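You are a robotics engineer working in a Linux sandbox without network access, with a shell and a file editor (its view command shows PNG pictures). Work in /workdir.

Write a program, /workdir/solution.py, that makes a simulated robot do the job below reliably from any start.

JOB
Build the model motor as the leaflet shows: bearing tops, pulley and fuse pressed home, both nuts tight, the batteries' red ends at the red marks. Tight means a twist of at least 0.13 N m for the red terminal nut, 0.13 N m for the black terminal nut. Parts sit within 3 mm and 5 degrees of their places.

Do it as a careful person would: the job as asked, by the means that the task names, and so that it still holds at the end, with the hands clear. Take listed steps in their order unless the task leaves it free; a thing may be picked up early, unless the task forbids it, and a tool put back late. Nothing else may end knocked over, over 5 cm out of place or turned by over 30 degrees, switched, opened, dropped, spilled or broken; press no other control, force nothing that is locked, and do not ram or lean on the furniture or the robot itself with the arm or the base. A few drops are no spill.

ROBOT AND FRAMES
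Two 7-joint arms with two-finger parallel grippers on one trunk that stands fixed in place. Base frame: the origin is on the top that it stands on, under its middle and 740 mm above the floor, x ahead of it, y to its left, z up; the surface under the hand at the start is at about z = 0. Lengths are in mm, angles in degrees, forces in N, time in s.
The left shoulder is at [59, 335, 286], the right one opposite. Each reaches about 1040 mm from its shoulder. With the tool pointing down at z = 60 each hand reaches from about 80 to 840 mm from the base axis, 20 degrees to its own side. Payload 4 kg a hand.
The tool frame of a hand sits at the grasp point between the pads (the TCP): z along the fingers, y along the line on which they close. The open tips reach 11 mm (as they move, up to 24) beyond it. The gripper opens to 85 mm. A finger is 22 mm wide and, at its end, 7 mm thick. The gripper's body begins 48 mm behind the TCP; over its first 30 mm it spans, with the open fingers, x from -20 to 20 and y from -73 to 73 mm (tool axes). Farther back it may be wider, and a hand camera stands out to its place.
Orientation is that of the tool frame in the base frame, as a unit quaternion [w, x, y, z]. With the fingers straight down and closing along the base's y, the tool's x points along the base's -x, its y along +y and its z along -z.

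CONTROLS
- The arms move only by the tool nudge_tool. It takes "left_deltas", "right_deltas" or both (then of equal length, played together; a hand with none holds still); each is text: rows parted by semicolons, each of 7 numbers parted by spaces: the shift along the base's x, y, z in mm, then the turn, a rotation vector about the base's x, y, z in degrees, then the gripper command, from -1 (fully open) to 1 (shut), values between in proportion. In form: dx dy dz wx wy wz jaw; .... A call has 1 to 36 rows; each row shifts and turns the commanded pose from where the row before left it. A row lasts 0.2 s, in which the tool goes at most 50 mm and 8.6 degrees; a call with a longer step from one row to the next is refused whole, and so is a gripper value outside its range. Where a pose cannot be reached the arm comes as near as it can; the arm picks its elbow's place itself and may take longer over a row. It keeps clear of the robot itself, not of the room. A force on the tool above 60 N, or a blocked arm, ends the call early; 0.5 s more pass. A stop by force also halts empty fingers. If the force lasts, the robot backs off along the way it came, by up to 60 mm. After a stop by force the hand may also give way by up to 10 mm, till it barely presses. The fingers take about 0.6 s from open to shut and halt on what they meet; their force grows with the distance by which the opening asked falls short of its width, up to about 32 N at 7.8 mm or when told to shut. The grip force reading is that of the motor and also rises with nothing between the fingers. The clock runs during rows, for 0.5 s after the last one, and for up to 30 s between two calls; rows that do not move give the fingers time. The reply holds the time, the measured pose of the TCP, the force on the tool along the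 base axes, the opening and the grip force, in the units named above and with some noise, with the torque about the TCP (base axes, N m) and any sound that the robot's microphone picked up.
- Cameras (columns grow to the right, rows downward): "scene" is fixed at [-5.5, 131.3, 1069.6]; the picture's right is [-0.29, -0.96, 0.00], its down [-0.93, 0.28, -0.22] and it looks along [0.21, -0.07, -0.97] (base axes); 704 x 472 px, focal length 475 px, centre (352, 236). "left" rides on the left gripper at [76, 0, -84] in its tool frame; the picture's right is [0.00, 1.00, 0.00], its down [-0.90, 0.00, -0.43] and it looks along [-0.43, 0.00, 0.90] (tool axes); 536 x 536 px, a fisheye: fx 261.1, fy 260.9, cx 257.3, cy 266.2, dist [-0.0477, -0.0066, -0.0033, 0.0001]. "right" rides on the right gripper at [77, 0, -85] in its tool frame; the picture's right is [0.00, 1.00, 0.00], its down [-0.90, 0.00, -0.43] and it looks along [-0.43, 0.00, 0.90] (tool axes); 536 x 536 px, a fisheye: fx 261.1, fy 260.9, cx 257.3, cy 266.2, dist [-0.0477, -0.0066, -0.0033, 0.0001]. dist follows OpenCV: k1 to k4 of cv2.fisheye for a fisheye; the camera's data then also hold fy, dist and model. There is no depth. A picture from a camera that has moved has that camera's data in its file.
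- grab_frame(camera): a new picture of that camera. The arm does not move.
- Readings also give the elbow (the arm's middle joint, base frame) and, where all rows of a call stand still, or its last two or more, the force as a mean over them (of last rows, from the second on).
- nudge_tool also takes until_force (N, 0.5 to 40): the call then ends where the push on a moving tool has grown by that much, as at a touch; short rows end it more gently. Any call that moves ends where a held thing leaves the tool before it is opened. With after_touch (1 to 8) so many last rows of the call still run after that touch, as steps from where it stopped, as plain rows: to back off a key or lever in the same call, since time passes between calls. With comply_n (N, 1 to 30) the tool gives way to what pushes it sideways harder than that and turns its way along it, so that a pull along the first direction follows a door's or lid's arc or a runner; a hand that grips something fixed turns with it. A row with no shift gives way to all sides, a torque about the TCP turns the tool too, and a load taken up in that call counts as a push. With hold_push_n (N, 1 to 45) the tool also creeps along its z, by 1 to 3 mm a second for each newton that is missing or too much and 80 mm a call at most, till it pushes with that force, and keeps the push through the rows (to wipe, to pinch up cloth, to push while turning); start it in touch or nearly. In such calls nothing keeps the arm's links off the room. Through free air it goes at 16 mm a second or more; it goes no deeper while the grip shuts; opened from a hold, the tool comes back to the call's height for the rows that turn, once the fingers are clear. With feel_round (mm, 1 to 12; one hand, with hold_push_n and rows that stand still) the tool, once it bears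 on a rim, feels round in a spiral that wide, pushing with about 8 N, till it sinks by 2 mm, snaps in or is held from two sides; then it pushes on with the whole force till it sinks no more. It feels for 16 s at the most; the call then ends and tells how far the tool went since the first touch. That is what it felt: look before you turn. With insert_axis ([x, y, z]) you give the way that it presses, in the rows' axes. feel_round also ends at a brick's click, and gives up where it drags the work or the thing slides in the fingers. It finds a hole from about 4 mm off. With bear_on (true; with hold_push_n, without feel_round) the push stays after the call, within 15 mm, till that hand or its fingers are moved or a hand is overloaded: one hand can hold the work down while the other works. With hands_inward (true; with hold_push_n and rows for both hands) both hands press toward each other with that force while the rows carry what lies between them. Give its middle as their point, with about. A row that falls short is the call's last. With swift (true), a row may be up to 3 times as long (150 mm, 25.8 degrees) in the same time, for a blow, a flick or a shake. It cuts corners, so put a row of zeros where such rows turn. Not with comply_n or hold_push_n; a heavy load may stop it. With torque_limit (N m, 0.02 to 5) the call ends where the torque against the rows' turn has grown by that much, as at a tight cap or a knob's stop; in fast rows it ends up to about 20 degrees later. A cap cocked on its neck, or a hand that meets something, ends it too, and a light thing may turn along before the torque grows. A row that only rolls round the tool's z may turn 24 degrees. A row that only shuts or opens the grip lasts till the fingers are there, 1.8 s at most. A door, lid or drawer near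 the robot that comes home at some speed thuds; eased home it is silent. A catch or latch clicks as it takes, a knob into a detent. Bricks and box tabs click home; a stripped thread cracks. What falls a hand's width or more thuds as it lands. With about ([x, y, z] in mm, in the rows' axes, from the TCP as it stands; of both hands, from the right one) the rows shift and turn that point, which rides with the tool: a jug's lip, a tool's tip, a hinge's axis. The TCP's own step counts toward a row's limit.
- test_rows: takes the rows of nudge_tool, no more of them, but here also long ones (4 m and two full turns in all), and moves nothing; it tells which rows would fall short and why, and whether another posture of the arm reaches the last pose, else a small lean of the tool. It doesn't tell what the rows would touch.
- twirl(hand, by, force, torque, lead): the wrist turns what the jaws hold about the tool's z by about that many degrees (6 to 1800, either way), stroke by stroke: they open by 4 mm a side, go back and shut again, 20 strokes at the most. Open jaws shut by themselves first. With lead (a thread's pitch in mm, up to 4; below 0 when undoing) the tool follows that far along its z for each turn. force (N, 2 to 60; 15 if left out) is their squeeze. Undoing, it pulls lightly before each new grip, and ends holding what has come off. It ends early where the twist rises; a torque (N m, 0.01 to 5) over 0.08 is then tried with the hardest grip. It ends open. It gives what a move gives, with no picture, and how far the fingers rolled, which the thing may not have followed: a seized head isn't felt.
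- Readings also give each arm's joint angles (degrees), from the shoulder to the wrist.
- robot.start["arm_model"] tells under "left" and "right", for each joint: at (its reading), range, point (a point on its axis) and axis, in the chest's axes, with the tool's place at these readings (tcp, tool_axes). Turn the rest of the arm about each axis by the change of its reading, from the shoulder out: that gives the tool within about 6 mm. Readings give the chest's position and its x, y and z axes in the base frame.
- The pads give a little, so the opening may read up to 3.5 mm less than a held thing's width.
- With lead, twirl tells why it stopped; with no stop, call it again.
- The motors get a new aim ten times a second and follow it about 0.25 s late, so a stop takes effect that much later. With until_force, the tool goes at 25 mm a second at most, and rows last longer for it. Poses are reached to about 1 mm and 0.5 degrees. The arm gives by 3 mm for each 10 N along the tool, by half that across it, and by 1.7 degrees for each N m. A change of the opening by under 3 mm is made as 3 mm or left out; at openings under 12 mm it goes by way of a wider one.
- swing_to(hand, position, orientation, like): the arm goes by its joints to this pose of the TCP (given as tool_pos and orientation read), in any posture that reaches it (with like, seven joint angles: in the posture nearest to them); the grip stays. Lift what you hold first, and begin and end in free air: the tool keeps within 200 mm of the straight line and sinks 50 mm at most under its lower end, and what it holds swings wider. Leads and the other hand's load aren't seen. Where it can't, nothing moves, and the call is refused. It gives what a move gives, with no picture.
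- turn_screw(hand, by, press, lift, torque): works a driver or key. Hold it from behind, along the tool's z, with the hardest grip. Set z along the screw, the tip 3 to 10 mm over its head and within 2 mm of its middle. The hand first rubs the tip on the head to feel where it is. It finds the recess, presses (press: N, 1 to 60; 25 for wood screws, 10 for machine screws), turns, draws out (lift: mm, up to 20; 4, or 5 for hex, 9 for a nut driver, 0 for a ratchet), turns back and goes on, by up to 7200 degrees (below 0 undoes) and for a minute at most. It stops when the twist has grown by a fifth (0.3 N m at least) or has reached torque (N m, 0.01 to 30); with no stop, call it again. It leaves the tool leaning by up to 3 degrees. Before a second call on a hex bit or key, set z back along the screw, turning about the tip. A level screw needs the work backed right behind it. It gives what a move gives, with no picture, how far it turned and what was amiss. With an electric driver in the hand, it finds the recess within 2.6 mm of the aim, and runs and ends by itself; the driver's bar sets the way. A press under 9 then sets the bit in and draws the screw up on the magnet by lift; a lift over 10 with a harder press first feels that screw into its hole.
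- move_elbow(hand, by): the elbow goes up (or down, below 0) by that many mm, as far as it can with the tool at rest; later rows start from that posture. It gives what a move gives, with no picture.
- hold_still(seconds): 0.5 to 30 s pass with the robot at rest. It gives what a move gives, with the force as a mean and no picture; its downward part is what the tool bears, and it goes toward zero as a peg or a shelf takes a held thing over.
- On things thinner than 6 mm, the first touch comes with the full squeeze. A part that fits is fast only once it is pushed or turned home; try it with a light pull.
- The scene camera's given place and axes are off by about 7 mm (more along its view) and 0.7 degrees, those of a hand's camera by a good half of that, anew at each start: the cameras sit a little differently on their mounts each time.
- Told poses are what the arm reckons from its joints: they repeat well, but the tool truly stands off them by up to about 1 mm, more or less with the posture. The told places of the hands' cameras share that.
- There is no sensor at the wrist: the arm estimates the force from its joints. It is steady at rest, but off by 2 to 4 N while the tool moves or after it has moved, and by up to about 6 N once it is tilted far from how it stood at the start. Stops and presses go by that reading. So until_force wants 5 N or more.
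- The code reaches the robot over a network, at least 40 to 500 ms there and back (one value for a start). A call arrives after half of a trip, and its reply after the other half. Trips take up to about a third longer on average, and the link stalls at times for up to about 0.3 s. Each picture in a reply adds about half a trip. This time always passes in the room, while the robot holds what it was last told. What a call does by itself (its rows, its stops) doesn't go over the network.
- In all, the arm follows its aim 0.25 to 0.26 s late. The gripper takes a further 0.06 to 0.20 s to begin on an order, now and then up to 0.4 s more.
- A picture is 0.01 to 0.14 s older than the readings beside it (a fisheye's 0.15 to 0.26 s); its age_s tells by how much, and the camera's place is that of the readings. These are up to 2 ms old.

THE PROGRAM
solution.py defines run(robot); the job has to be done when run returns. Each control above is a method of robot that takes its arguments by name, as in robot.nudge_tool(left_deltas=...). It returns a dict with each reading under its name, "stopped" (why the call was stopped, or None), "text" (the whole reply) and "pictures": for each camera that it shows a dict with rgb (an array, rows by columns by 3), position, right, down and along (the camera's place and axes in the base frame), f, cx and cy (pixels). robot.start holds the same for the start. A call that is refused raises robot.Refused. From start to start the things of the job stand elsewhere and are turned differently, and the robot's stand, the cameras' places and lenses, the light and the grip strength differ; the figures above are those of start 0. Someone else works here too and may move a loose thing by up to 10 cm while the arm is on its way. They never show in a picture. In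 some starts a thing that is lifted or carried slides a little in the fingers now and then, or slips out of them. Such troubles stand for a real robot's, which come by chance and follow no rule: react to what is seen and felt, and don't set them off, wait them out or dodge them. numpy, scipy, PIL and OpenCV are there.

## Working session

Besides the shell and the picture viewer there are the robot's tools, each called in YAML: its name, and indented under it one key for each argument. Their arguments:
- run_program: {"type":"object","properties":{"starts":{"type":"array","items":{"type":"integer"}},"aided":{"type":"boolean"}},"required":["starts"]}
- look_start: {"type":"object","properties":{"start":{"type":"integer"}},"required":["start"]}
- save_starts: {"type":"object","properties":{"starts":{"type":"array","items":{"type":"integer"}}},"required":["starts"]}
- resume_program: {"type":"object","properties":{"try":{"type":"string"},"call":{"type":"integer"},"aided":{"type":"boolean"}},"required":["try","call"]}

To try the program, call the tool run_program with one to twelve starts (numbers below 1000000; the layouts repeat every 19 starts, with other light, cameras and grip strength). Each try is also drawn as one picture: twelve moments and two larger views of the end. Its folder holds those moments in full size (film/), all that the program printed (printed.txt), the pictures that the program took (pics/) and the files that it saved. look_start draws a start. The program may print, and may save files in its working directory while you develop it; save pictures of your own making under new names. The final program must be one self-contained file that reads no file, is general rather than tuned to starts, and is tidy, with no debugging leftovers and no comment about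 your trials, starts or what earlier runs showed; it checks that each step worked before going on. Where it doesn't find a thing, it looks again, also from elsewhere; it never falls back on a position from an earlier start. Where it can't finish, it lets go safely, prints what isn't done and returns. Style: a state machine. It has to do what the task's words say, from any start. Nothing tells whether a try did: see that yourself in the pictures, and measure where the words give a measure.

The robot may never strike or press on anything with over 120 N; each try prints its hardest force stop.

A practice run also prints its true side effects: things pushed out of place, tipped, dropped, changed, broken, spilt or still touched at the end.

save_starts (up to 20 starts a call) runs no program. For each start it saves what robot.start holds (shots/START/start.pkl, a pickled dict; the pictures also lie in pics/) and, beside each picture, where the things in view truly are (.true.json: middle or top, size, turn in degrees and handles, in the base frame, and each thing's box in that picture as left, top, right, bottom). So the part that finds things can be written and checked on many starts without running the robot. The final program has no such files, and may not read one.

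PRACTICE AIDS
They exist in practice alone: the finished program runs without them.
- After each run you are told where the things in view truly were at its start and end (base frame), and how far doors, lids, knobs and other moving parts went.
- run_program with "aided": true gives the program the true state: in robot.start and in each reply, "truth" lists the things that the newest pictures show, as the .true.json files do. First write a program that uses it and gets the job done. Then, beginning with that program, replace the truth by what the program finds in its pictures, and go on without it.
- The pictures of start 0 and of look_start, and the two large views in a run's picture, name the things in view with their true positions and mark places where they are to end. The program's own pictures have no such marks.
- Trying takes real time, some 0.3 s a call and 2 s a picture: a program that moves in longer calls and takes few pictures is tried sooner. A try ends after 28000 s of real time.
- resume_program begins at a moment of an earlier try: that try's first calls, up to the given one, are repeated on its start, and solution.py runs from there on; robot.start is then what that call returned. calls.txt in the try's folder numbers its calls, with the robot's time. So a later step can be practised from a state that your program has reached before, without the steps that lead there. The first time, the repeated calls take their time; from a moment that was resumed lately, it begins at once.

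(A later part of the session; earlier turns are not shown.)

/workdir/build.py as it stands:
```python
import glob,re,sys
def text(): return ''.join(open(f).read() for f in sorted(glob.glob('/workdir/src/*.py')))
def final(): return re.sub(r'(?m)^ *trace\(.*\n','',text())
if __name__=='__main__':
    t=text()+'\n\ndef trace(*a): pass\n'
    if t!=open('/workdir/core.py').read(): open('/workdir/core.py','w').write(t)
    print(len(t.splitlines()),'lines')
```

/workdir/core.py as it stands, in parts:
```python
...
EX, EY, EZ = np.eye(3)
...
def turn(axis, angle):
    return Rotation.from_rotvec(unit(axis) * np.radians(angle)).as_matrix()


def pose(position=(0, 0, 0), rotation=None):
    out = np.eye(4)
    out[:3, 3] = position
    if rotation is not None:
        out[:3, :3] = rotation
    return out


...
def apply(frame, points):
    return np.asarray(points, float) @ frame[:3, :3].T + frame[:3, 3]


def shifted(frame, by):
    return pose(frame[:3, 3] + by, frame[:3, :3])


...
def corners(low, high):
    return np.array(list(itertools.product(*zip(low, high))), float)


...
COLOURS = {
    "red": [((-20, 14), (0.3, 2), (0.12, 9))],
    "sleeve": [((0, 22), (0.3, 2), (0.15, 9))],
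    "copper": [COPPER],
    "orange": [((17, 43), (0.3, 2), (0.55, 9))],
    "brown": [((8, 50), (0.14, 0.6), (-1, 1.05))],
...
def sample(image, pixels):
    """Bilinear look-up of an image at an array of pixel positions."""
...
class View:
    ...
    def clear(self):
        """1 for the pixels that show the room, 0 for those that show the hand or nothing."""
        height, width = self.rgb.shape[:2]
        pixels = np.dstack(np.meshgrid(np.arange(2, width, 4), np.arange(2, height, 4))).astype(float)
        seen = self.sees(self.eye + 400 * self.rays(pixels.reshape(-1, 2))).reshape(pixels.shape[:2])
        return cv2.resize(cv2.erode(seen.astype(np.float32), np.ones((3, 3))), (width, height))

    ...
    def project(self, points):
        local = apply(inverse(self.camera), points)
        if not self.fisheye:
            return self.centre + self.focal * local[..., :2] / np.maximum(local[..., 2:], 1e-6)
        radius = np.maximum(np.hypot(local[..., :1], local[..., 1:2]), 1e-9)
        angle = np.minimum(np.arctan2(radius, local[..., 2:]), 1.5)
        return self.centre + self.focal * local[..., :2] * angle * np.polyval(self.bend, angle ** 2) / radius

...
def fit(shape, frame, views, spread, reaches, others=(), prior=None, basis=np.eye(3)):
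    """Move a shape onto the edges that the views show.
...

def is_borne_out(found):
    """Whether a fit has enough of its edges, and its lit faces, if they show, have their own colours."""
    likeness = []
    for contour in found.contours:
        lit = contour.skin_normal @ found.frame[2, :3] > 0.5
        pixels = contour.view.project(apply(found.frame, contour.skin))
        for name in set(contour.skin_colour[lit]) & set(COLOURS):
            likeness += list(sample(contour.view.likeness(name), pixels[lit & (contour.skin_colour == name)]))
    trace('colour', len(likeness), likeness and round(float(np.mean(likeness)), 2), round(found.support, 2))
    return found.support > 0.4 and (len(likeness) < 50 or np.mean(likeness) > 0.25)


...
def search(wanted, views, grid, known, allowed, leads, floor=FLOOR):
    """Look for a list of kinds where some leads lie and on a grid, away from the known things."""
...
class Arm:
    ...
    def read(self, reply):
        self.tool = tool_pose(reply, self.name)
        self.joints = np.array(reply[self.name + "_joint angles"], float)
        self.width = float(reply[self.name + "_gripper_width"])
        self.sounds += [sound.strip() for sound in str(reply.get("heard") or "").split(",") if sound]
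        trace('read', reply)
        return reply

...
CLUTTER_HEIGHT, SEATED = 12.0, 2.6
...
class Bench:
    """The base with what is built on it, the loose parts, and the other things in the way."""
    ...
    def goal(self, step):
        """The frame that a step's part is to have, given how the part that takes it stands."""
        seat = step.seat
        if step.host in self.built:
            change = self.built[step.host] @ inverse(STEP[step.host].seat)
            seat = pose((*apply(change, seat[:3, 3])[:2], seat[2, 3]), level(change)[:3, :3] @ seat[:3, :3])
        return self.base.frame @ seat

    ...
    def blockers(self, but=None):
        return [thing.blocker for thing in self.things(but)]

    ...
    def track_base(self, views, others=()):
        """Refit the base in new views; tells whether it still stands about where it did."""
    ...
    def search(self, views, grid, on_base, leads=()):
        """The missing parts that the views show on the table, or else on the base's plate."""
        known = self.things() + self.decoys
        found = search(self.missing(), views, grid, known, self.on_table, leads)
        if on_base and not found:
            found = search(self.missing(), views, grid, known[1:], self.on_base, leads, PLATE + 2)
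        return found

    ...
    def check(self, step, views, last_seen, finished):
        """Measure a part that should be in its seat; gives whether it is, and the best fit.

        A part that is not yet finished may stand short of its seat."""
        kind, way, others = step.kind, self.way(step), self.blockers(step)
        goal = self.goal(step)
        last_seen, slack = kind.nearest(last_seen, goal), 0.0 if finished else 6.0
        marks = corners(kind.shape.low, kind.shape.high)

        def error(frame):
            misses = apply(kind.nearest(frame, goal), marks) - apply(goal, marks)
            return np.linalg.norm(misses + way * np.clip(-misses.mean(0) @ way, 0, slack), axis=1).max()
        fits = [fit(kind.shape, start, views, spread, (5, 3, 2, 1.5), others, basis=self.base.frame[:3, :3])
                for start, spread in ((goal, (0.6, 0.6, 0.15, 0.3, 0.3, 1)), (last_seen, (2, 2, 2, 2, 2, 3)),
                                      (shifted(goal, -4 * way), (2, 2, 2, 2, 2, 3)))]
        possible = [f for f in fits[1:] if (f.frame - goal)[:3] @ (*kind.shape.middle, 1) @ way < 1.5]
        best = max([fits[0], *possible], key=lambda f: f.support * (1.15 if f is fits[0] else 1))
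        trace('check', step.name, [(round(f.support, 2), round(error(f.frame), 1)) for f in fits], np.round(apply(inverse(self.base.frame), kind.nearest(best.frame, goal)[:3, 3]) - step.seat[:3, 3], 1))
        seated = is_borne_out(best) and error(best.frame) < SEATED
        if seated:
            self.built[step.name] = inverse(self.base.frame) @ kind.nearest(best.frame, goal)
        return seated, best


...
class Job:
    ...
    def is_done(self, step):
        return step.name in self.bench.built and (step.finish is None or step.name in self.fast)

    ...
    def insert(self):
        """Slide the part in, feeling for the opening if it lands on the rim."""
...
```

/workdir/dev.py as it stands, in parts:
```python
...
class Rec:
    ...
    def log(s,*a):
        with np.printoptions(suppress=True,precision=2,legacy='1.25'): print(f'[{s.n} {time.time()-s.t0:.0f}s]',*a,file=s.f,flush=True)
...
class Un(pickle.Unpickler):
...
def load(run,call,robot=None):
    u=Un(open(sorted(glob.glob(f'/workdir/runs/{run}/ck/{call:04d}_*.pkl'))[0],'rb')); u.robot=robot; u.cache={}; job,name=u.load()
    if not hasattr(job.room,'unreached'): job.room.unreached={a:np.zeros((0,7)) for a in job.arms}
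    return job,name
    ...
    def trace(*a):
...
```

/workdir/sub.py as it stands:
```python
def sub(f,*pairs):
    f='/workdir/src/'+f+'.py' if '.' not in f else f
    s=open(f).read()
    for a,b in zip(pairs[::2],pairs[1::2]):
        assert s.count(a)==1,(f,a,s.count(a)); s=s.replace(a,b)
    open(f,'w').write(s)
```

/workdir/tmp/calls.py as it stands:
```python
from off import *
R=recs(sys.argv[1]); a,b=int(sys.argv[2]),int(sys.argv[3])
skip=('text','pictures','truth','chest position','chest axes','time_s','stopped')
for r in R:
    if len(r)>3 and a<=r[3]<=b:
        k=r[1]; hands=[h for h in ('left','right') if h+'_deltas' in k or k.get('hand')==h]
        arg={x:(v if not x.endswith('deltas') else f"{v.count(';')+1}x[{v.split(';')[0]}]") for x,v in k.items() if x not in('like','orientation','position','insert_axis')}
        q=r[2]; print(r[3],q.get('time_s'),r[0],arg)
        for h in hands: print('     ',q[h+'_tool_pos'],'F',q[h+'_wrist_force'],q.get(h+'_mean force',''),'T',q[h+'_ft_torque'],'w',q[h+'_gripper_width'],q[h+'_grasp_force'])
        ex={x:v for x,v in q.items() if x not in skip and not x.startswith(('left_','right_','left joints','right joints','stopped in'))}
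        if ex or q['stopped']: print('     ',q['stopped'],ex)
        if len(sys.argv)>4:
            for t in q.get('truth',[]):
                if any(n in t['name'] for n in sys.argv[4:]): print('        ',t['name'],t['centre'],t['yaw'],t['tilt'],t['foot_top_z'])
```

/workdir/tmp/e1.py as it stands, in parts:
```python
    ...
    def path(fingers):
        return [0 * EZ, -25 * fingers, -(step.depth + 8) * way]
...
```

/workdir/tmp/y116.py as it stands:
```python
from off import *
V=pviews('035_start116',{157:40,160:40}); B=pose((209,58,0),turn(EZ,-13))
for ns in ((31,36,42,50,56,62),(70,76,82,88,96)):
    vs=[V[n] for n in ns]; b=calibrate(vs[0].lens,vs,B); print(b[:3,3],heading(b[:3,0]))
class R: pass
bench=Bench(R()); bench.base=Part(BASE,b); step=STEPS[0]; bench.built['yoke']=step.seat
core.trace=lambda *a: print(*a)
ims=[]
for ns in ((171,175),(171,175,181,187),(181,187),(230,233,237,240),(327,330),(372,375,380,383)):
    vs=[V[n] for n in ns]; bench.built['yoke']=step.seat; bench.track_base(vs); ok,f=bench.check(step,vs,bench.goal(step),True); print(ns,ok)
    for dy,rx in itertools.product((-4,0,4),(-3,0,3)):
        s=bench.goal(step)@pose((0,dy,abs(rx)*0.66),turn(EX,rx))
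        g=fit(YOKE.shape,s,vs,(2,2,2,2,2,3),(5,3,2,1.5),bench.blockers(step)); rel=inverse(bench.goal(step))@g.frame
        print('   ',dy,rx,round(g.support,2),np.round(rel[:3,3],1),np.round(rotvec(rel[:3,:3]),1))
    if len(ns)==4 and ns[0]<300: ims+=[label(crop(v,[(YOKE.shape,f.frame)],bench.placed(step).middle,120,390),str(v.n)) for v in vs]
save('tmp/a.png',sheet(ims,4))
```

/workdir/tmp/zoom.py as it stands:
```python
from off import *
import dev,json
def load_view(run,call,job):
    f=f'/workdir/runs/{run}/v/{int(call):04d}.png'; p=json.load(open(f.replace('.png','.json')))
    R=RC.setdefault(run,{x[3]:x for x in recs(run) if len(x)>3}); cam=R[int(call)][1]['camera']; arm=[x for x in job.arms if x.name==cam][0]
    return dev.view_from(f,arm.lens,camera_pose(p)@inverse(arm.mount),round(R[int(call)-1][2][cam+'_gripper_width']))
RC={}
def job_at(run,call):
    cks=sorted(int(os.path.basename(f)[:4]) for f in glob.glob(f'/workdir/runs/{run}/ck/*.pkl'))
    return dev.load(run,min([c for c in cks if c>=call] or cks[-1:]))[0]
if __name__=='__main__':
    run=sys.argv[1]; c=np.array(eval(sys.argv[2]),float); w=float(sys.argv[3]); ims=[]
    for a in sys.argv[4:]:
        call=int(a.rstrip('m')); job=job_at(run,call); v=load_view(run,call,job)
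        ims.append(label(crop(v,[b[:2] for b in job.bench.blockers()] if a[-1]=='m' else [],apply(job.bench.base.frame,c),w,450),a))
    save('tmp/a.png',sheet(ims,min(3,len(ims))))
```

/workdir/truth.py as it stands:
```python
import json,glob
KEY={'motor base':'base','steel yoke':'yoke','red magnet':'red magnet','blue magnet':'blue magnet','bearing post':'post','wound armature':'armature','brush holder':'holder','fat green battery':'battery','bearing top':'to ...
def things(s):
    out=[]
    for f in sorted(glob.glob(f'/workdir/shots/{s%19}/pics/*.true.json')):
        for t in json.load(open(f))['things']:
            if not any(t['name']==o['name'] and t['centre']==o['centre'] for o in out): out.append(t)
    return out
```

```bash
cd /workdir && ./sl 036_start109 fuse 'T inhand' | head -60; echo ------; ./sl 036_start104 fuse 'T inhand|plug|short' | head -50; echo -----; ./sl 036_start110 fuse 'T inhand|plug|short' | head -24
```

```text
786 check black nut [(0.55, 0.2), (0.59, 1.2), (0.61, 1.1)] [-0.1 0.2 -0. ]
786 colour 208 0.84 0.55
790 refind (0.75, ([312.3, 336.7, 10.1]), ([0.6, 0.9]), 6.0)
790 plan left 5.02 18.8 33 [60, 30] [ 0. -19.5 21.8] 
797 refind (0.7, ([312.3, 336.8, 9.6]), ([2., 8.]), 5.2)
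797 == pick fuse
801 touched [-1.3 -0.8 0.4] 7.84 4.97
803 closed 18.9 18.8 [-0.2 -0.7 -0.2]
805 grasp 0.65 [ 0.37 0.33 -0.01]
811 hold 0.63 0.44 0.22 0.28 0.24 0.22 0.27 -0.1
814 hold 0.71 0.49 0.31 0.42 0.36 0.36 0.32 -0.1
815 lined [ 0.15 -0.16 -0.3 ]
817 short 6.3 of 6.6 [-0.77 -0.05]
817 plug (0, 0) [-0.72 -0.25 6.3 ]
820 short 6.3 of 6.6 [0.73 0.65]
820 plug (0, 1.3) [0.55 0.8 6.3 ]
823 short 6.5 of 6.6 [-0.77 -0.85]
823 plug (0, -1.3) [-0.52 -1.03 6.5 ]
826 short 5.7 of 6.6 [0.73 1.65]
826 plug (0, 2.4) [0.3 1.77 5.7 ]
829 short 6.5 of 6.6 [-0.87 -2.15]
829 plug (0, -2.4) [-0.29 -2.31 6.49]
832 short 6.4 of 6.6 [-0.47 0.35]
832 plug (0, 0.5) [-0.53 0.21 6.4 ]
835 short 6.5 of 6.6 [ 0.23 -0.75]
835 plug (0, -0.6) [ 0.42 -0.68 6.5 ]
838 short 5.5 of 6.6 [0.63 3.05]
838 plug (0, 3.5) [-0.15 3.1 5.51]
843 hold 0.68 0.03 0.04 0.23 -0.0
843 short 1.3 of 6.6 [-1.39 -3.13]
843 plug (0, -3.5) [-0.56 -3.39 1.34]
846 hold 0.35 0.89 0.83 3.5
846 short -0.5 of 6.6 [-0.9 -4.57]
848 == verify fuse
859 check fuse [(0.54, 0.9), (0.55, 3.3), (0.6, 1.1)] [ 0.7 -0.4 -0. ]
859 colour 160 0.0 0.54
870 check fuse [(0.41, 0.8), (0.45, 4.2), (0.56, 5.0)] [ 0.6 -0.3 -0. ]
870 colour 320 0.0 0.41
870 colour 320 0.0 0.41
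870 TROUBLE the part is not in its seat
891 refind (0.79, ([ 310.7, -111. , 1.7]), ([0.6, 3.3]), -1.5)
891 plan left 5.85 18.8 33 [37, 52] [ 0. -23.6 18.1] 
898 refind (0.75, ([ 310.9, -111. , 3.6]), ([0.6, 1.3]), 0.4)
898 == pick fuse
902 touched [ 1. -0.4 1.1] 5.25 0.00
904 closed 18.9 18.8 [ 0.5 -0.4 -0. ]
906 grasp 0.56 [-0.11 0.11 -0. ]
911 hold 0.73 0.72 0.48 0.20 0.22 0.22 0.20 -0.1
914 hold 0.64 0.62 0.60 0.28 0.08 0.88 0.86 12.8
915 lined [-0.19 -0.81 0.9 ]
919 hold 0.89 0.90 0.01 0.34 -0.2
919 short 1.8 of 6.6 [-0.17 0.85]
919 plug (0, 0) [-0.38 0.78 1.84]
920 HEARD snap
923 == verify fuse
937 check fuse [(0.59, 0.3), (0.0, 13.0), (0.7, 0.9)] [ 0.3 -0.1 0.6]
937 colour 160 0.99 0.7
944 refind (0.67, ([ 14.6, 192.8, 10.2]), ([3. , 1.6]), -2.9)
944 plan right 1.89 26.0 40 [0, 0] [-0. 0. 19.3] 
950 refind (0.75, ([ 14.1, 193.2, 13.5]), ([0.8, 1.1]), 0.2)
------
793 check black nut [(0.58, 0.1), (0.58, 0.4), (0.58, 0.5)] [ 0. -0.1 0. ]
793 colour 208 0.82 0.58
799 refind (0.88, ([475.6, 319.8, 9.7]), ([ 12.6, 173.8]), 6.5)
799 plan left 6.32 18.8 33 [0, 0] [ -0. -22.4 2.8] STAGE
807 refind (0.81, ([475.6, 319.7, 9.6]), ([1.5, 1.9]), 6.4)
807 == pick fuse
810 touched [-0. -0.3 -2.7] 1.98 9.62
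811 TROUBLE a finger met something on its way down
817 refind (0.9, ([480.5, 324.4, 7.9]), ([ 12.4, 178.7]), 4.7)
817 plan left 6.54 18.8 33 [0, 0] [ 0. 22.5 9.3] STAGE
823 refind (0.83, ([480.4, 324.6, 6.8]), ([1.2, 0.9]), 3.7)
823 == pick fuse
826 touched [ 0. -0.5 -2.6] 1.86 9.62
827 TROUBLE a finger met something on its way down
843 refind (0.77, ([480.4, 324.8, 8.2]), ([0.3, 0.7]), 5.1)
843 plan left 9.68 18.8 33 [38, 38] [ 0. 25.3 -1. ] STAGE
850 refind (0.77, ([480.4, 324.8, 8.2]), ([0.1, 0.5]), 5.1)
850 == pick fuse
853 touched [ 0.2 -0.3 -2.1] 1.95 9.79
854 TROUBLE a finger met something on its way down
871 refind (0.84, ([480.4, 324.8, 7.9]), ([0.2, 1.3]), 4.8)
871 TROUBLE there is no way to take the part
878 refind (0.9, ([479.8, 325.4, 7.4]), ([1. , 0.3]), 4.3)
878 plan left 4.95 25.1 39 [0, 0] [ 1.6 -21.9 5.1] STAGE
886 refind (0.84, ([480.1, 325.1, 8. ]), ([0.4, 2.1]), 4.5)
886 == pick fuse
890 touched [ 0.2 -0.4 2.5] 7.35 3.85
892 closed 25.2 25.14 [-0.4 -0.2 1.2]
894 grasp 0.74 [-0.83 0.23 -0.01]
895 == set_down fuse
899 hold 0.62 0.61 0.04 0.03 0.13 0.12 0.11 0.0
901 set 0.16
909 refind (0.99, ([179.9, -18.7, 5.6]), ([2.6, 1.8]), 2.5)
909 plan right 5.06 18.8 33 [52, 37] [ 0. -21.3 21.1] 
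916 refind (0.98, ([180. , -18.7, 3.3]), ([4.6, 1.2]), 0.1)
916 plan left 2.13 18.8 33 [0, 0] [ 0. -22.4 2.8] STAGE
923 refind (0.93, ([180. , -18.8, 2.9]), ([0.1, 0.9]), -0.3)
923 == pick fuse
927 touched [-0.3 0.9 2.2] 6.85 -0.30
929 closed 19.6 18.79 [-0.4 1. 1. ]
931 grasp 0.64 [-0.3 -0.08 0. ]
932 == set_down fuse
936 hold 0.74 0.37 0.37 0.33 0.25 0.21 0.20 0.0
938 set -0.17
946 refind (1.04, ([162.2, -86.4, 3.7]), ([1.1, 0.4]), 0.6)
946 plan left 4.95 18.8 33 [53, 37] [ 0. -21.3 21.1] 
953 refind (1.03, ([162.1, -86.4, 3.5]), ([0.5, 1. ]), 0.3)
953 == pick fuse
957 touched [-1.1 0.5 0.6] 6.47 0.11
959 closed 18.9 18.8 [-0.4 0.4 0.1]
-----
789 check black nut [(0.63, 0.1), (0.66, 0.8), (0.66, 0.8)] [-0. 0. -0.]
789 colour 208 0.9 0.63
796 refind (0.92, ([375.1, 374. , 8.3]), ([1.9, 3.2]), 5.2)
796 plan right 5.36 18.8 33 [60, 30] [ 0. -19.5 21.8] 
803 refind (0.52, ([375.1, 374. , 8.5]), ([0.5, 0.9]), 5.4)
803 == pick fuse
807 touched [-1.5 -0.2 0.3] 7.80 4.83
809 closed 0.0 18.8 [-1.1 0.2 -0.4]
811 TROUBLE the fingers did not close on the part
819 refind (0.0, ([375.1, 374. , 8. ]), ([0., 0.]), 5.0)
819 TROUBLE the part is not where it was
843 refind (0.9, ([311.9, 372.5, 7.8]), ([0.6, 1.3]), 4.5)
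843 plan right 5.36 18.8 33 [60, 30] [ 0. -19.5 21.8] 
850 refind (0.82, ([311.9, 372.6, 8.7]), ([0.9, 3.4]), 5.1)
850 == pick fuse
854 touched [-1.2 -0.1 0.6] 8.15 4.98
856 closed 19.2 18.8 [-0.6 0.1 0.2]
858 grasp 0.69 [ 0.58 -0.57 0. ]
864 hold 0.73 0.32 0.31 0.31 0.12 0.22 0.21 0.1
867 hold 0.84 0.28 0.30 0.33 0.36 0.33 0.00 0.1
868 lined [ 0.27 -0.01 -0.35]
886 HEARD snap
888 == verify fuse
899 check fuse [(0.64, 0.5), (0.65, 0.7), (0.63, 0.8)] [-0.2 0.5 0. ]
```

```bash
cd /workdir && ./tr 036_start109 6 | head -16; echo ---; ./tr 036_start115 6; echo ---; ./lg 036_start110 0 800 '== (sight|prepare|approach|choose|carry|insert|recover|pick|verify)|steady|T |base|check|colour|short|lined|hold|grasp|closed|plan|first|refind|stop' | head -40
```

```text
433 refind (0.81, ([ 324.6, -334.7, 11.9]), ([0.5, 1.1]), 5.3)
433 T part err [-0.5 0.3 -0.3] tilt 0 0
433 plan left 3.61 32.0 46 [53, 37] [-11.6 0. 24.6] STAGE
441 refind (0.55, ([ 324.5, -334.6, 11.9]), ([0.2, 0.4]), 5.2)
441 T part err [-82.5 -46.7 -0.3] tilt 0 0
445 closed 0.0 32.0 [-0.6 -0.4 0.1]
447 TROUBLE the fingers did not close on the part
464 refind (0.0, ([ 324.1, -334.9, 11.4]), ([0.5, 0.6]), 4.6)
464 TROUBLE the part is not where it was
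--
848 == verify fuse
859 check fuse [(0.54, 0.9), (0.55, 3.3), (0.6, 1.1)] [ 0.7 -0.4 -0. ]
859 colour 160 0.0 0.54
870 check fuse [(0.41, 0.8), (0.45, 4.2), (0.56, 5.0)] [ 0.6 -0.3 -0. ]
870 colour 320 0.0 0.41
870 colour 320 0.0 0.41
---
357 refind (0.88, ([ 393.9, -169.4, 11.1]), ([2. , 1.1]), 4.9)
357 T part err [-0. -0.4 0. ] tilt 0 0
357 plan left 2.02 13.0 27 [0, 0] [ 0. -0. 33.] 
363 refind (0.82, ([ 394. , -169.3, 11.3]), ([0.3, 1.5]), 5.0)
363 T part err [ 0. -0.2 0.1] tilt 0 0
367 closed 0.0 13.0 [ 0.7 -0.9 -2.9]
369 TROUBLE the fingers did not close on the part
---
0 == survey None
73 == take_stock None
83 stock [] ['red nut']
95 stock [] ['red nut']
113 stock [] ['red nut']
132 stock [] ['red nut']
143 stock [] ['red nut']
155 stock [] ['red nut']
166 stock [] ['red nut']
183 stock [] ['red nut']
189 stock [] ['red nut']
458 HEARD snap
499 HEARD snap
551 == pinch pulley
557 pinch 0 -0.77 -0.51
558 HEARD snap
558 span 63.6
647 TROUBLE the part has not been found
648 == take_stock red nut
648 stock [] ['red nut']
659 stock [] ['red nut']
677 stock [] []
705 twirl 360.0 None [339.6 0.2 93.1] 28.5
715 == tighten red nut
723 twirl 980.0 None [339. -0.6 87.5] 27.9
724 twirl 571.0 the twist at the wrist rose to the torque asked for [338.9 -0.4 86.5] 27.6
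725 twirl 11.0 the twist at the wrist rose to the torque asked for [339.1 -0.4 86.5] 28.8
761 twirl 360.0 None [266.7 6.2 92.4] 28.5
770 == tighten black nut
778 twirl 1030.0 None [267.5 5.7 88.5] 28.5
779 twirl 689.0 the twist at the wrist rose to the torque asked for [266.1 6.3 86.1] 28.5
780 twirl 1.0 the twist at the wrist rose to the torque asked for [266.1 6.3 86.2] 28.5
```

```bash
cd /workdir && cat tmp/ck2.py; ./py tmp/calls.py 036_start115 364 368 | cut -c1-250; grep -h -E "plug |snap|check fuse" runs/03[06]*/log.txt runs/026*/log.txt | sed -E 's/^\[[0-9]+ [0-9]+s\] //; s/np.float64//g' | awk '/^plug/{gsub(/[\[\]]/,""); printf "%s/%s ", $(NF-1), $NF; p=1; next} p&&/snap/{printf "SNAP "} p&&/check/{print "|"; p=0}'
```

```text
from off import *
sys.path.insert(0,'/workdir/tmp')
from zoom import load_view
import dev,re,collections
def share(found):
    v=[np.zeros(0)]
    for c in found.contours:
        lit=c.skin_normal@found.frame[2,:3]>0.5
        for n in set(c.skin_colour[lit])&set(COLOURS):
            v.append(sample(c.view.likeness(n),c.view.project(apply(found.frame,c.skin[lit&(c.skin_colour==n)]))))
    v=np.concatenate(v)
    return len(v),(v.sum()+4)/(len(v)+8)
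P=collections.defaultdict(list); N=collections.defaultdict(list); I=collections.defaultdict(list)
for f in sorted(sum((glob.glob(g+'/log.txt') for g in sys.argv[1:]),[])):
    run=f.split('/')[1]; pics=sorted(int(os.path.basename(p)[:4]) for p in glob.glob(f'runs/{run}/v/*.png')); a=None
    for l in open(f):
        c=(l.split() or [""])[0][1:]
        if '== verify' in l: a=int(c)
        if '== inspect' in l:
            job,_=dev.load(run,int(c)); b=job.bench; V=[load_view(run,p,job) for p in pics if p>int(c)][:4]
            b.track_base(V)
            for st in STEPS:
                if st.name in b.built:
                    fd=fit(st.kind.shape,b.goal(st),V,(0.6,0.6,0.15,0.3,0.3,1),(5,3,2,1.5),b.blockers(st),basis=b.base.frame[:3,:3]); I[st.name].append((fd.support,*share(fd)))
        if '== choose' in l and a is not None:
            job,_=dev.load(run,int(c)); b=job.bench; V=[load_view(run,p,job) for p in pics if a<p<=int(c)]; a=None
            if job.step.name not in b.built: continue
            st=job.step; fd=fit(st.kind.shape,b.placed(st).frame,V,(0.6,0.6,0.15,0.3,0.3,1),(2,1.5),b.blockers(st)); P[st.name].append((fd.support,*share(fd)))
            for nx in STEPS[STEPS.index(st)+1:][:1]:
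                if nx.name in b.built: continue
                fd=fit(nx.kind.shape,b.goal(nx),V,(0.6,0.6,0.15,0.3,0.3,1),(5,3,2,1.5),b.blockers(nx),basis=b.base.frame[:3,:3]); N[nx.name].append((fd.support,*share(fd)))
np.set_printoptions(precision=2,suppress=True)
for s in STEPS:
    p=np.array(P[s.name]); n=np.array(N[s.name] or [(0,0,0)]); i=np.array(I[s.name])
    print(f'{s.name:23s} V sup',np.sort(p[:,0])[:2],'n',p[:,1].min(),'col',np.sort(p[:,2])[:2],'| I sup',np.sort(i[:,0])[:2],'n',i[:,1].min(),'col',np.sort(i[:,2])[:2],'| E sup',np.sort(n[:,0])[::-1][:2],'col',np.sort(n[:,2])[::-1][:2])
364 635.5 nudge_tool {'left_deltas': '1x[0.000 0.000 0.000 0.000 0.000 0.000 0.365]'}
      [393.7, -169.4, 83.5] F [-0.3, 0.3, -0.5] [-0.32, 0.3, -0.28] T [-0.08, -0.05, -0.03] w 26.9 0.1
365 636.2 nudge_tool {'left_deltas': '1x[0.302 0.231 -15.488 0.134 -0.454 0.304 0.365]'}
      [393.9, -169.2, 67.5] F [0.6, 0.1, -1.3]  T [0.05, 0.04, 0.09] w 26.9 0.1
366 638.8 nudge_tool {'left_deltas': '10x[0.010 0.003 -2.949 -0.012 0.011 0.030 0.365]', 'until_force': 6.0}
      [393.3, -169.4, 38.6] F [-0.6, -0.8, -0.7]  T [0.04, -0.07, 0.13] w 26.9 0.0
367 639.9 nudge_tool {'left_deltas': '1x[0.000 0.000 0.000 0.000 0.000 0.000 1.000]'}
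      [393.4, -170.1, 40.9] F [-0.7, -0.2, 3.6] [-0.66, -0.41, 1.14] T [0.2, -0.06, 0.07] w 0.0 16.7
368 640.9 nudge_tool {'left_deltas': '1x[0.000 0.000 0.000 0.000 0.000 0.000 0.365]'}
      [394.5, -169.5, 38.6] F [-0.5, 0.0, -0.2] [-0.86, 0.11, 1.29] T [-0.01, -0.11, 0.26] w 26.9 0.0
0.18/6.64 1.03/6.74 -1.54/7.74 1.77/6.94 -3.24/7.74 0.49/6.74 -1.04/7.64 3.73/7.54 -3.95/7.33 0.46/7.54 0.58/6.44 SNAP |
-0.39/7.23 1.51/6.13 SNAP |
-0.28/6.03 0.88/6.53 -1.49/7.73 2.66/6.43 SNAP |
-1.3/5.95 1.84/6.95 -1.1/5.75 SNAP |
0.38/5.52 1.37/5.92 -1.27/6.92 2.27/6.22 -2.82/7.03 -0.09/7.02 0.8/5.32 SNAP |
-0.66/6.09 1.8/7.39 -1.64/6.29 SNAP |
0.22/6.03 0.79/6.63 -1.55/7.33 1.75/6.13 SNAP |
-0.55/6.34 0.7/5.85 -0.52/6.04 2.52/7.35 -2.61/7.24 0.49/6.34 SNAP |
-0.25/6.3 0.8/6.3 -1.03/6.5 1.77/5.7 -2.31/6.49 0.21/6.4 -0.68/6.5 3.1/5.51 -3.39/1.34 |
0.78/1.84 SNAP |
-0.14/6.05 0.98/6.45 -1.17/7.85 2.35/6.75 -2.65/7.75 1.63/6.25 SNAP |
0.38/6.36 0.53/6.36 -1.61/7.46 2.25/5.06 SNAP |
0.06/5.94 1.78/5.95 -1.28/7.04 2.19/5.85 SNAP |
0.37/6.55 1.39/6.65 -2.29/7.46 1.54/6.45 SNAP |
```

```bash
cd /workdir && cat tmp/zoom.py | head -12; cat > tmp/ck3.py <<'E'
"""re-run Bench.check on logged verify views; prints the cases with a rival fit"""
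from off import *
sys.path.insert(0,'/workdir/tmp')
from zoom import load_view
import dev,re,collections
out=[]; core.trace=lambda *a: out.append(a)
N=0; t0=time.time(); ratios=collections.defaultdict(list)
for f in sorted(sum((glob.glob(g+'/log.txt') for g in sys.argv[1:]),[])):
    run=f.split('/')[1]; pics=sorted(int(os.path.basename(p)[:4]) for p in glob.glob(f'runs/{run}/v/*.png')); a=None; first=True
    for l in open(f):
        c=(l.split() or [""])[0][1:]
        if '== verify' in l: a=int(c); first=True
        elif '== ' in l: a=None
        elif '] check ' in l and a is not None:
            for fn in sorted(glob.glob(f'runs/{run}/ck/{a:04d}_*.pkl')):
                u=dev.Un(open(fn,'rb')); u.robot=None; u.cache={}; job,name=u.load()
                if name=='verify': break
            b=job.bench; V=[load_view(run,p,job) for p in pics if a<p<=int(c)]; b.track_base(V); out.clear()
            ok,found=b.check(job.step,V,job.last_seen,job.is_done(job.step)); N+=1
            tr=[o for o in out if o[0]=='check'][0]; fits=tr[2]
            near=max([s for s,e in fits if e<SEATED],default=0); far=max([s for s,e in fits if e>=SEATED],default=0)
            if ok: ratios[job.step.kind.name].append(far/near)
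            else: print(run,c,len(V),job.step.name,'NOT',' '.join(f'{s:.2f}/{e:.1f}' for s,e in fits),'| was',re.sub(r'np.float64','',l.split('check')[1].strip())[-80:])
print(N,time.time()-t0)
for k,v in ratios.items(): print(k,len(v),np.round(np.sort(v)[::-1][:5],2))
E
python - <<'E'
from sub import sub
sub('i_bench', '''        fits = [fit(kind.shape, start, views, spread, (5, 3, 2, 1.5), others, basis=self.base.frame[:3, :3])
                for start, spread in ((goal, (0.6, 0.6, 0.15, 0.3, 0.3, 1)), (last_seen, (2, 2, 2, 2, 2, 3)),
                                      (shifted(goal, -4 * way), (2, 2, 2, 2, 2, 3)))]
''','''        fits = [fit(kind.shape, start, views, spread, (5, 3, 2, 1.5), others, basis=basis)
                for start, spread in [(goal, (0.6, 0.6, 0.15, 0.3, 0.3, 1))]
                + [(start, (2, 2, 2, 2, 2, 3)) for start in (last_seen, shifted(goal, -4 * way), *on_rims)]]
''','''        marks = corners(kind.shape.low, kind.shape.high)

        def error''','''        marks, basis = corners(kind.shape.low, kind.shape.high), self.base.frame[:3, :3]
        on_rims = [pose(goal[:3, 3] + 4 * side - 2 * way, turn(np.cross(side, EZ), lean) @ goal[:3, :3])
                   for axis, lean in zip(basis.T, (7, 4)) for side in (axis, -axis)]

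        def error''')
E
python build.py; (python tmp/ck3.py 'runs/030*' 'runs/026_start6*' > tmp/o1.txt 2>&1 &); python tmp/ck3.py 'runs/036*' 'runs/026_start7*' | cut -c1-250; sleep 20; cut -c1-250 tmp/o1.txt; python tmp/y116.py | grep -E "^check|^\("
```

```text
from off import *
import dev,json
def load_view(run,call,job):
    f=f'/workdir/runs/{run}/v/{int(call):04d}.png'; p=json.load(open(f.replace('.png','.json')))
    R=RC.setdefault(run,{x[3]:x for x in recs(run) if len(x)>3}); cam=R[int(call)][1]['camera']; arm=[x for x in job.arms if x.name==cam][0]
    return dev.view_from(f,arm.lens,camera_pose(p)@inverse(arm.mount),round(R[int(call)-1][2][cam+'_gripper_width']))
RC={}
def job_at(run,call):
    cks=sorted(int(os.path.basename(f)[:4]) for f in glob.glob(f'/workdir/runs/{run}/ck/*.pkl'))
    return dev.load(run,min([c for c in cks if c>=call] or cks[-1:]))[0]
if __name__=='__main__':
    run=sys.argv[1]; c=np.array(eval(sys.argv[2]),float); w=float(sys.argv[3]); ims=[]
2585 lines
026_start71 779 2 fuse NOT 0.42/1.1 0.51/5.5 0.38/1.3 0.42/5.2 0.52/7.4 0.29/3.3 0.43/5.7 | was fuse [(0.42, 1.1), (0.51, 5.5), (0.38, 1.3)] [ 0.3 -1.  -0. ]
036_start105 745 2 fuse NOT 0.59/0.9 0.61/1.3 0.68/1.6 0.65/3.0 0.68/3.5 0.59/6.8 0.23/4.6 | was fuse [(0.59, 0.9), (0.61, 1.3), (0.68, 1.6)] [-1.3 -0.2  0.5]
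036_start105 831 2 front battery NOT 0.63/2.2 0.79/3.4 0.80/3.2 0.74/4.4 0.81/4.2 0.40/3.7 0.79/3.1 | was front battery [(0.63, 2.2), (0.79, 3.4), (0.8, 3.2)] [-2.  -1.6  1.8]
036_start109 214 2 blue magnet NOT 0.71/0.6 0.83/2.7 0.81/3.1 0.71/4.0 0.74/3.9 0.60/3.1 0.75/2.5 | was blue magnet [(0.71, 0.6), (0.83, 2.7), (0.81, 3.1)] [1.8 1.8 0.5]
036_start109 859 2 fuse NOT 0.54/0.9 0.55/3.3 0.60/1.1 0.59/3.1 0.72/6.9 0.36/4.2 0.47/3.2 | was fuse [(0.54, 0.9), (0.55, 3.3), (0.6, 1.1)] [ 0.7 -0.4 -0. ]
036_start109 870 4 fuse NOT 0.41/0.8 0.45/4.2 0.57/5.0 0.60/5.6 0.57/5.9 0.32/4.6 0.34/3.3 | was fuse [(0.41, 0.8), (0.45, 4.2), (0.56, 5.0)] [ 0.6 -0.3 -0. ]
036_start110 311 2 blue magnet NOT 0.48/1.1 0.48/2.0 0.51/2.8 0.50/4.2 0.52/4.6 0.56/5.7 0.62/4.5 | was blue magnet [(0.48, 1.1), (0.48, 2.0), (0.51, 2.8)] [ 0.6 -0.7  0.1]
036_start110 770 2 black nut NOT 0.54/0.9 0.59/0.6 0.60/0.6 0.61/1.8 0.65/2.6 0.61/1.8 0.60/1.4 | was black nut [(0.54, 0.9), (0.59, 0.6), (0.6, 0.6)] [-0.6 -0.7  0. ]
036_start116 223 2 blue magnet NOT 0.56/0.4 0.65/2.8 0.65/3.7 0.69/3.8 0.66/4.1 0.65/3.9 0.64/3.7 | was blue magnet [(0.56, 0.4), (0.65, 2.8), (0.65, 3.7)] [-2.   1.1  1.7]
193 104.7110698223114
yoke 10 [0.9  0.88 0.88 0.69 0.  ]
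red magnet 10 [1.08 1.08 1.06 1.   1.  ]
blue magnet 9 [1.05 1.04 1.03 1.02 1.  ]
bearing post 20 [1.1  0.97 0.96 0.92 0.92]
armature 10 [0.82 0.72 0.7  0.7  0.69]
bearing top 20 [0.94 0.   0.   0.   0.  ]
pulley 20 [0.68 0.65 0.58 0.58 0.5 ]
brush holder 20 [1.09 1.05 1.02 1.   0.99]
red nut 20 [0.28 0.21 0.   0.   0.  ]
black nut 19 [1.09 1.07 1.06 0.98 0.  ]
fuse 8 [1.05 1.03 1.   1.   0.96]
battery 18 [1.05 1.01 1.   0.97 0.93]
check yoke [(0.42, np.float64(1.1)), (0.67, np.float64(7.3)), (0.68, np.float64(7.3)), (0.7, np.float64(7.5)), (0.44, np.float64(3.6)), (0.66, np.float64(7.2)), (0.67, np.float64(7.2))] [4.7 0.1 2.7]
(171, 175) False
check yoke [(0.41, np.float64(0.5)), (0.62, np.float64(7.0)), (0.41, np.float64(1.7)), (0.63, np.float64(7.3)), (0.44, np.float64(2.8)), (0.6, np.float64(6.7)), (0.42, np.float64(2.2))] [4.7 0.2 2.5]
(171, 175, 181, 187) False
check yoke [(0.44, np.float64(1.3)), (0.66, np.float64(6.0)), (0.45, np.float64(2.5)), (0.64, np.float64(6.5)), (0.48, np.float64(2.8)), (0.45, np.float64(1.9)), (0.43, np.float64(2.9))] [4.2 0.1 1.7]
(181, 187) False
check yoke [(0.44, np.float64(1.2)), (0.58, np.float64(5.0)), (0.58, np.float64(5.0)), (0.6, np.float64(5.5)), (0.44, np.float64(2.3)), (0.55, np.float64(5.0)), (0.56, np.float64(5.1))] [ 3.3 -0.5  1.7]
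(230, 233, 237, 240) False
check yoke [(0.32, np.float64(2.4)), (0.35, np.float64(4.9)), (0.4, np.float64(6.1)), (0.44, np.float64(6.6)), (0.37, np.float64(7.4)), (0.31, np.float64(11.6)), (0.53, np.float64(8.1))] [ 0.9 -6.   2.5]
(327, 330) False
check yoke [(0.26, np.float64(2.1)), (0.28, np.float64(2.8)), (0.28, np.float64(7.1)), (0.34, np.float64(6.5)), (0.28, np.float64(5.7)), (0.25, np.float64(5.2)), (0.38, np.float64(11.2))] [ 0.5 -7.1  4.5]
(372, 375, 380, 383) False
```

```bash
cd /workdir && python - <<'E'
from sub import sub
sub('i_bench', '''        on_rims = [pose(goal[:3, 3] + 4 * side - 2 * way, turn(np.cross(side, EZ), lean) @ goal[:3, :3])
                   for axis, lean in zip(basis.T, (7, 4)) for side in (axis, -axis)]
''','''        on_rims = [pose(goal[:3, 3] + 4 * side - 2 * way, turn(np.cross(side, EZ), lean) @ goal[:3, :3])
                   for axis, lean in zip(basis.T, (7, 4)) for side in (axis, -axis)]
        starts = [(1.0, last_seen), (1.0, shifted(goal, -4 * way))] + [(0.92, start) for start in on_rims]
''','''        fits = [fit(kind.shape, start, views, spread, (5, 3, 2, 1.5), others, basis=basis)
                for start, spread in [(goal, (0.6, 0.6, 0.15, 0.3, 0.3, 1))]
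                + [(start, (2, 2, 2, 2, 2, 3)) for start in (last_seen, shifted(goal, -4 * way), *on_rims)]]
        possible = [f for f in fits[1:] if (f.frame - goal)[:3] @ (*kind.shape.middle, 1) @ way < 1.5]
        best = max([fits[0], *possible], key=lambda f: f.support * (1.15 if f is fits[0] else 1))
        trace('check', step.name, [(round(f.support, 2), round(error(f.frame), 1)) for f in fits], ''','''        fits = [(1.15, fit(kind.shape, goal, views, (0.6, 0.6, 0.15, 0.3, 0.3, 1), widths, others, basis=basis))]
        for trust, start in starts:
            found = fit(kind.shape, start, views, (2, 2, 2, 2, 2, 3), widths, others, basis=basis)
            if (found.frame - goal)[:3] @ (*kind.shape.middle, 1) @ way < 1.5:
                fits.append((trust, found))
        best = max(fits, key=lambda f: f[0] * f[1].support)[1]
        trace('check', step.name, [(round(f.support, 2), round(float(error(f.frame)), 1)) for _, f in fits], ''',
'''        marks, basis = corners(kind.shape.low, kind.shape.high), self.base.frame[:3, :3]
''','''        marks, basis, widths = corners(kind.shape.low, kind.shape.high), self.base.frame[:3, :3], (5, 3, 2, 1.5)
''',
'''        A part that is not yet finished may stand short of its seat."""''','''        A part that is not yet finished may stand short of its seat. The fits start in the seat, where the
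        part was last seen, short of the seat, and caught on the rim on each side."""''')
sub('d_view','''def is_borne_out(found):
    """Whether a fit has enough of its edges, and its lit faces, if they show, have their own colours."""
    likeness = []
    for contour in found.contours:
        lit = contour.skin_normal @ found.frame[2, :3] > 0.5
        pixels = contour.view.project(apply(found.frame, contour.skin))
        for name in set(contour.skin_colour[lit]) & set(COLOURS):
            likeness += list(sample(contour.view.likeness(name), pixels[lit & (contour.skin_colour == name)]))
''','''def colouring(found, upward=-1.0):
    """How much each visible point of a fitted shape has its own colour, on faces turned at least so far upward."""
    likeness = []
    for contour in found.contours:
        lit = contour.skin_normal @ found.frame[2, :3] > upward
        pixels = contour.view.project(apply(found.frame, contour.skin))
        for name in set(contour.skin_colour[lit]) & set(COLOURS):
            likeness += list(sample(contour.view.likeness(name), pixels[lit & (contour.skin_colour == name)]))
    return likeness


def is_borne_out(found):
    """Whether a fit has enough of its edges, and its lit faces, if they show, have their own colours."""
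    likeness = colouring(found, 0.5)
''')
E
cat > tmp/hold2.py <<'E'
from off import *
sys.path.insert(0,'/workdir/tmp')
from zoom import load_view
import dev,re,collections
from truth import KEY
rows=[]
for f in sorted(sum((glob.glob(g+'/log.txt') for g in sys.argv[2:]),[])):
    run=f.split('/')[1]; a=None; L=open(f).read().splitlines()
    for i,l in enumerate(L):
        c=(l.split() or [""])[0][1:]
        m=re.search(r'== (carry|insert|set_down)',l)
        if m: a=int(c); st=m[1]
        elif '== ' in l: a=None
        elif '] hold ' in l and a is not None:
            for fn in sorted(glob.glob(f'runs/{run}/ck/{a:04d}_*.pkl')):
                u=dev.Un(open(fn,'rb')); u.robot=None; u.cache={}; job,name=u.load()
                if name==st: break
            a=None; v=load_view(run,int(c),job); tool=v.blockers[0][1]; kind=job.part.kind; before=tool@job.held; slides=np.r_[0,3:14:2]
            fits=[fit(kind.shape,shifted(before,-s*EZ),[v],(0.3,0.3,1 if s else 0.3,0.3,0.3,0.3),(2.5,2,1.5),job.bench.blockers()) for s in slides]
            col=[colouring(x) for x in fits]
            t=re.search(r'T inhand \[(.*?)\]',L[i+1]); true=None
            if t:
                old=float(l.split()[-1]); sup=[float(x) for x in l.split('hold')[1].split()[:-1]]; k=np.argmax(np.array(sup)*(1-0.05*np.sqrt(slides)))
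                true=-(tool[:3,:3]@np.array(t[1].split(),float))[2]+(old if old>1.8 and sup[k]>0.42 else 0)
            rows.append((run,int(c),st,kind.name,[x.support for x in fits],[-(apply(x.frame,kind.shape.middle)-apply(before,kind.shape.middle))[2] for x in fits],[len(x) for x in col],[float(np.sum(x)) for x in col],true))
pickle.dump(rows,open(sys.argv[1],'wb')); print(len(rows))
E
python build.py; (python tmp/hold2.py tmp/h1.pkl 'runs/030*' 'runs/025*' > tmp/o1.txt 2>&1 &); python tmp/hold2.py tmp/h2.pkl 'runs/036*' 'runs/026*'; sleep 15; cat tmp/o1.txt
```

```text
2594 lines
519
371
```

```bash
cd /workdir && cat > tmp/hold3.py <<'E'
import pickle,numpy as np
rows=pickle.load(open('tmp/h1.pkl','rb'))+pickle.load(open('tmp/h2.pkl','rb')); slides=np.r_[0,3:14:2]
np.set_printoptions(precision=2,suppress=True,linewidth=200)
def decide(r,c0):
    s,sl,n,t=map(np.array,r[4:8]); col=(t+5)/(n+10)
    k=np.argmax(s*(1-0.05*np.sqrt(slides))*(c0+col)); return sl[k] if s[k]>0.42 and sl[k]>1.8 else 0
for r in rows:
    d=[decide(r,c) for c in (1e6,0.3)]
    if max(d)>0 or (r[8] is not None and r[8]>2.3):
        if abs(d[0]-d[1])>0.5 or r[8] is None or abs(r[8]-d[1])>1.5: print(r[:4],'true',r[8] and round(r[8],1),np.round(d,1),np.array(r[4]),(np.array(r[7])+5)/(np.array(r[6])+10))
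E
python tmp/hold3.py | cut -c1-230
```

```text
('025_start61', 285, 'carry', 'bearing post') true 10.1 [0 0] [0.15 0.21 0.21 0.32 0.35 0.38 0.39] [0.71 0.72 0.72 0.7  0.69 0.69 0.7 ]
('030_start77', 979, 'carry', 'battery') true 1.5 [0.  2.3] [0.75 0.81 0.8  0.1  0.09 0.16 0.16] [0.59 0.62 0.63 0.55 0.49 0.43 0.43]
('030_start78', 892, 'carry', 'battery') true 2.7 [0 0] [0.58 0.57 0.16 0.16 0.17 0.15 0.14] [0.54 0.54 0.49 0.47 0.45 0.44 0.39]
('030_start78', 895, 'insert', 'battery') true 3.2 [0 0] [0.52 0.5  0.1  0.1  0.11 0.11 0.18] [0.55 0.56 0.51 0.49 0.47 0.45 0.4 ]
('030_start83', 303, 'carry', 'armature') true 3.4 [0 0] [0.36 0.31 0.23 0.26 0.19 0.18 0.16] [0.72 0.7  0.69 0.68 0.66 0.65 0.62]
('030_start83', 306, 'insert', 'armature') true 2.5 [0 0] [0.37 0.37 0.32 0.33 0.27 0.17 0.14] [0.69 0.68 0.67 0.66 0.65 0.63 0.62]
('030_start83', 817, 'carry', 'fuse') true None [1.8 1.8] [0.33 0.7  0.38 0.26 0.2  0.2  0.2 ] [0.4  0.52 0.38 0.26 0.23 0.23 0.18]
('030_start83', 910, 'insert', 'battery') true 2.7 [0 0] [0.53 0.43 0.36 0.21 0.08 0.11 0.25] [0.42 0.42 0.42 0.41 0.35 0.28 0.25]
('030_start91', 668, 'carry', 'armature') true 2.7 [0 0] [0.46 0.36 0.3  0.3  0.19 0.2  0.19] [0.67 0.68 0.67 0.66 0.64 0.62 0.59]
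('030_start91', 671, 'insert', 'armature') true 2.5 [0 0] [0.43 0.37 0.34 0.37 0.33 0.18 0.17] [0.64 0.64 0.62 0.62 0.61 0.59 0.57]
('030_start94', 526, 'insert', 'brush holder') true 2.3 [0 0] [0.79 0.79 0.32 0.33 0.26 0.27 0.29] [0.69 0.68 0.57 0.56 0.51 0.43 0.43]
('026_start65', 171, 'carry', 'red magnet') true 2.4 [0 0] [0.57 0.62 0.34 0.34 0.32 0.3  0.33] [0.82 0.82 0.73 0.7  0.67 0.63 0.55]
('026_start65', 951, 'carry', 'battery') true 4.0 [0 0] [0.53 0.15 0.19 0.22 0.21 0.18 0.18] [0.51 0.48 0.46 0.46 0.44 0.43 0.4 ]
('026_start65', 954, 'insert', 'battery') true 4.4 [0 0] [0.55 0.15 0.12 0.13 0.1  0.12 0.12] [0.49 0.47 0.45 0.44 0.42 0.41 0.4 ]
('036_start109', 914, 'insert', 'fuse') true None [12.8  0. ] [0.64 0.62 0.6  0.28 0.08 0.88 0.86] [0.35 0.34 0.34 0.28 0.18 0.14 0.14]
('036_start116', 872, 'carry', 'battery') true 3.4 [0 0] [0.51 0.5  0.12 0.14 0.17 0.19 0.18] [0.55 0.56 0.49 0.49 0.46 0.45 0.44]
('036_start116', 875, 'insert', 'battery') true 3.6 [0 0] [0.49 0.46 0.09 0.08 0.11 0.11 0.14] [0.56 0.57 0.5  0.5  0.46 0.45 0.44]
```

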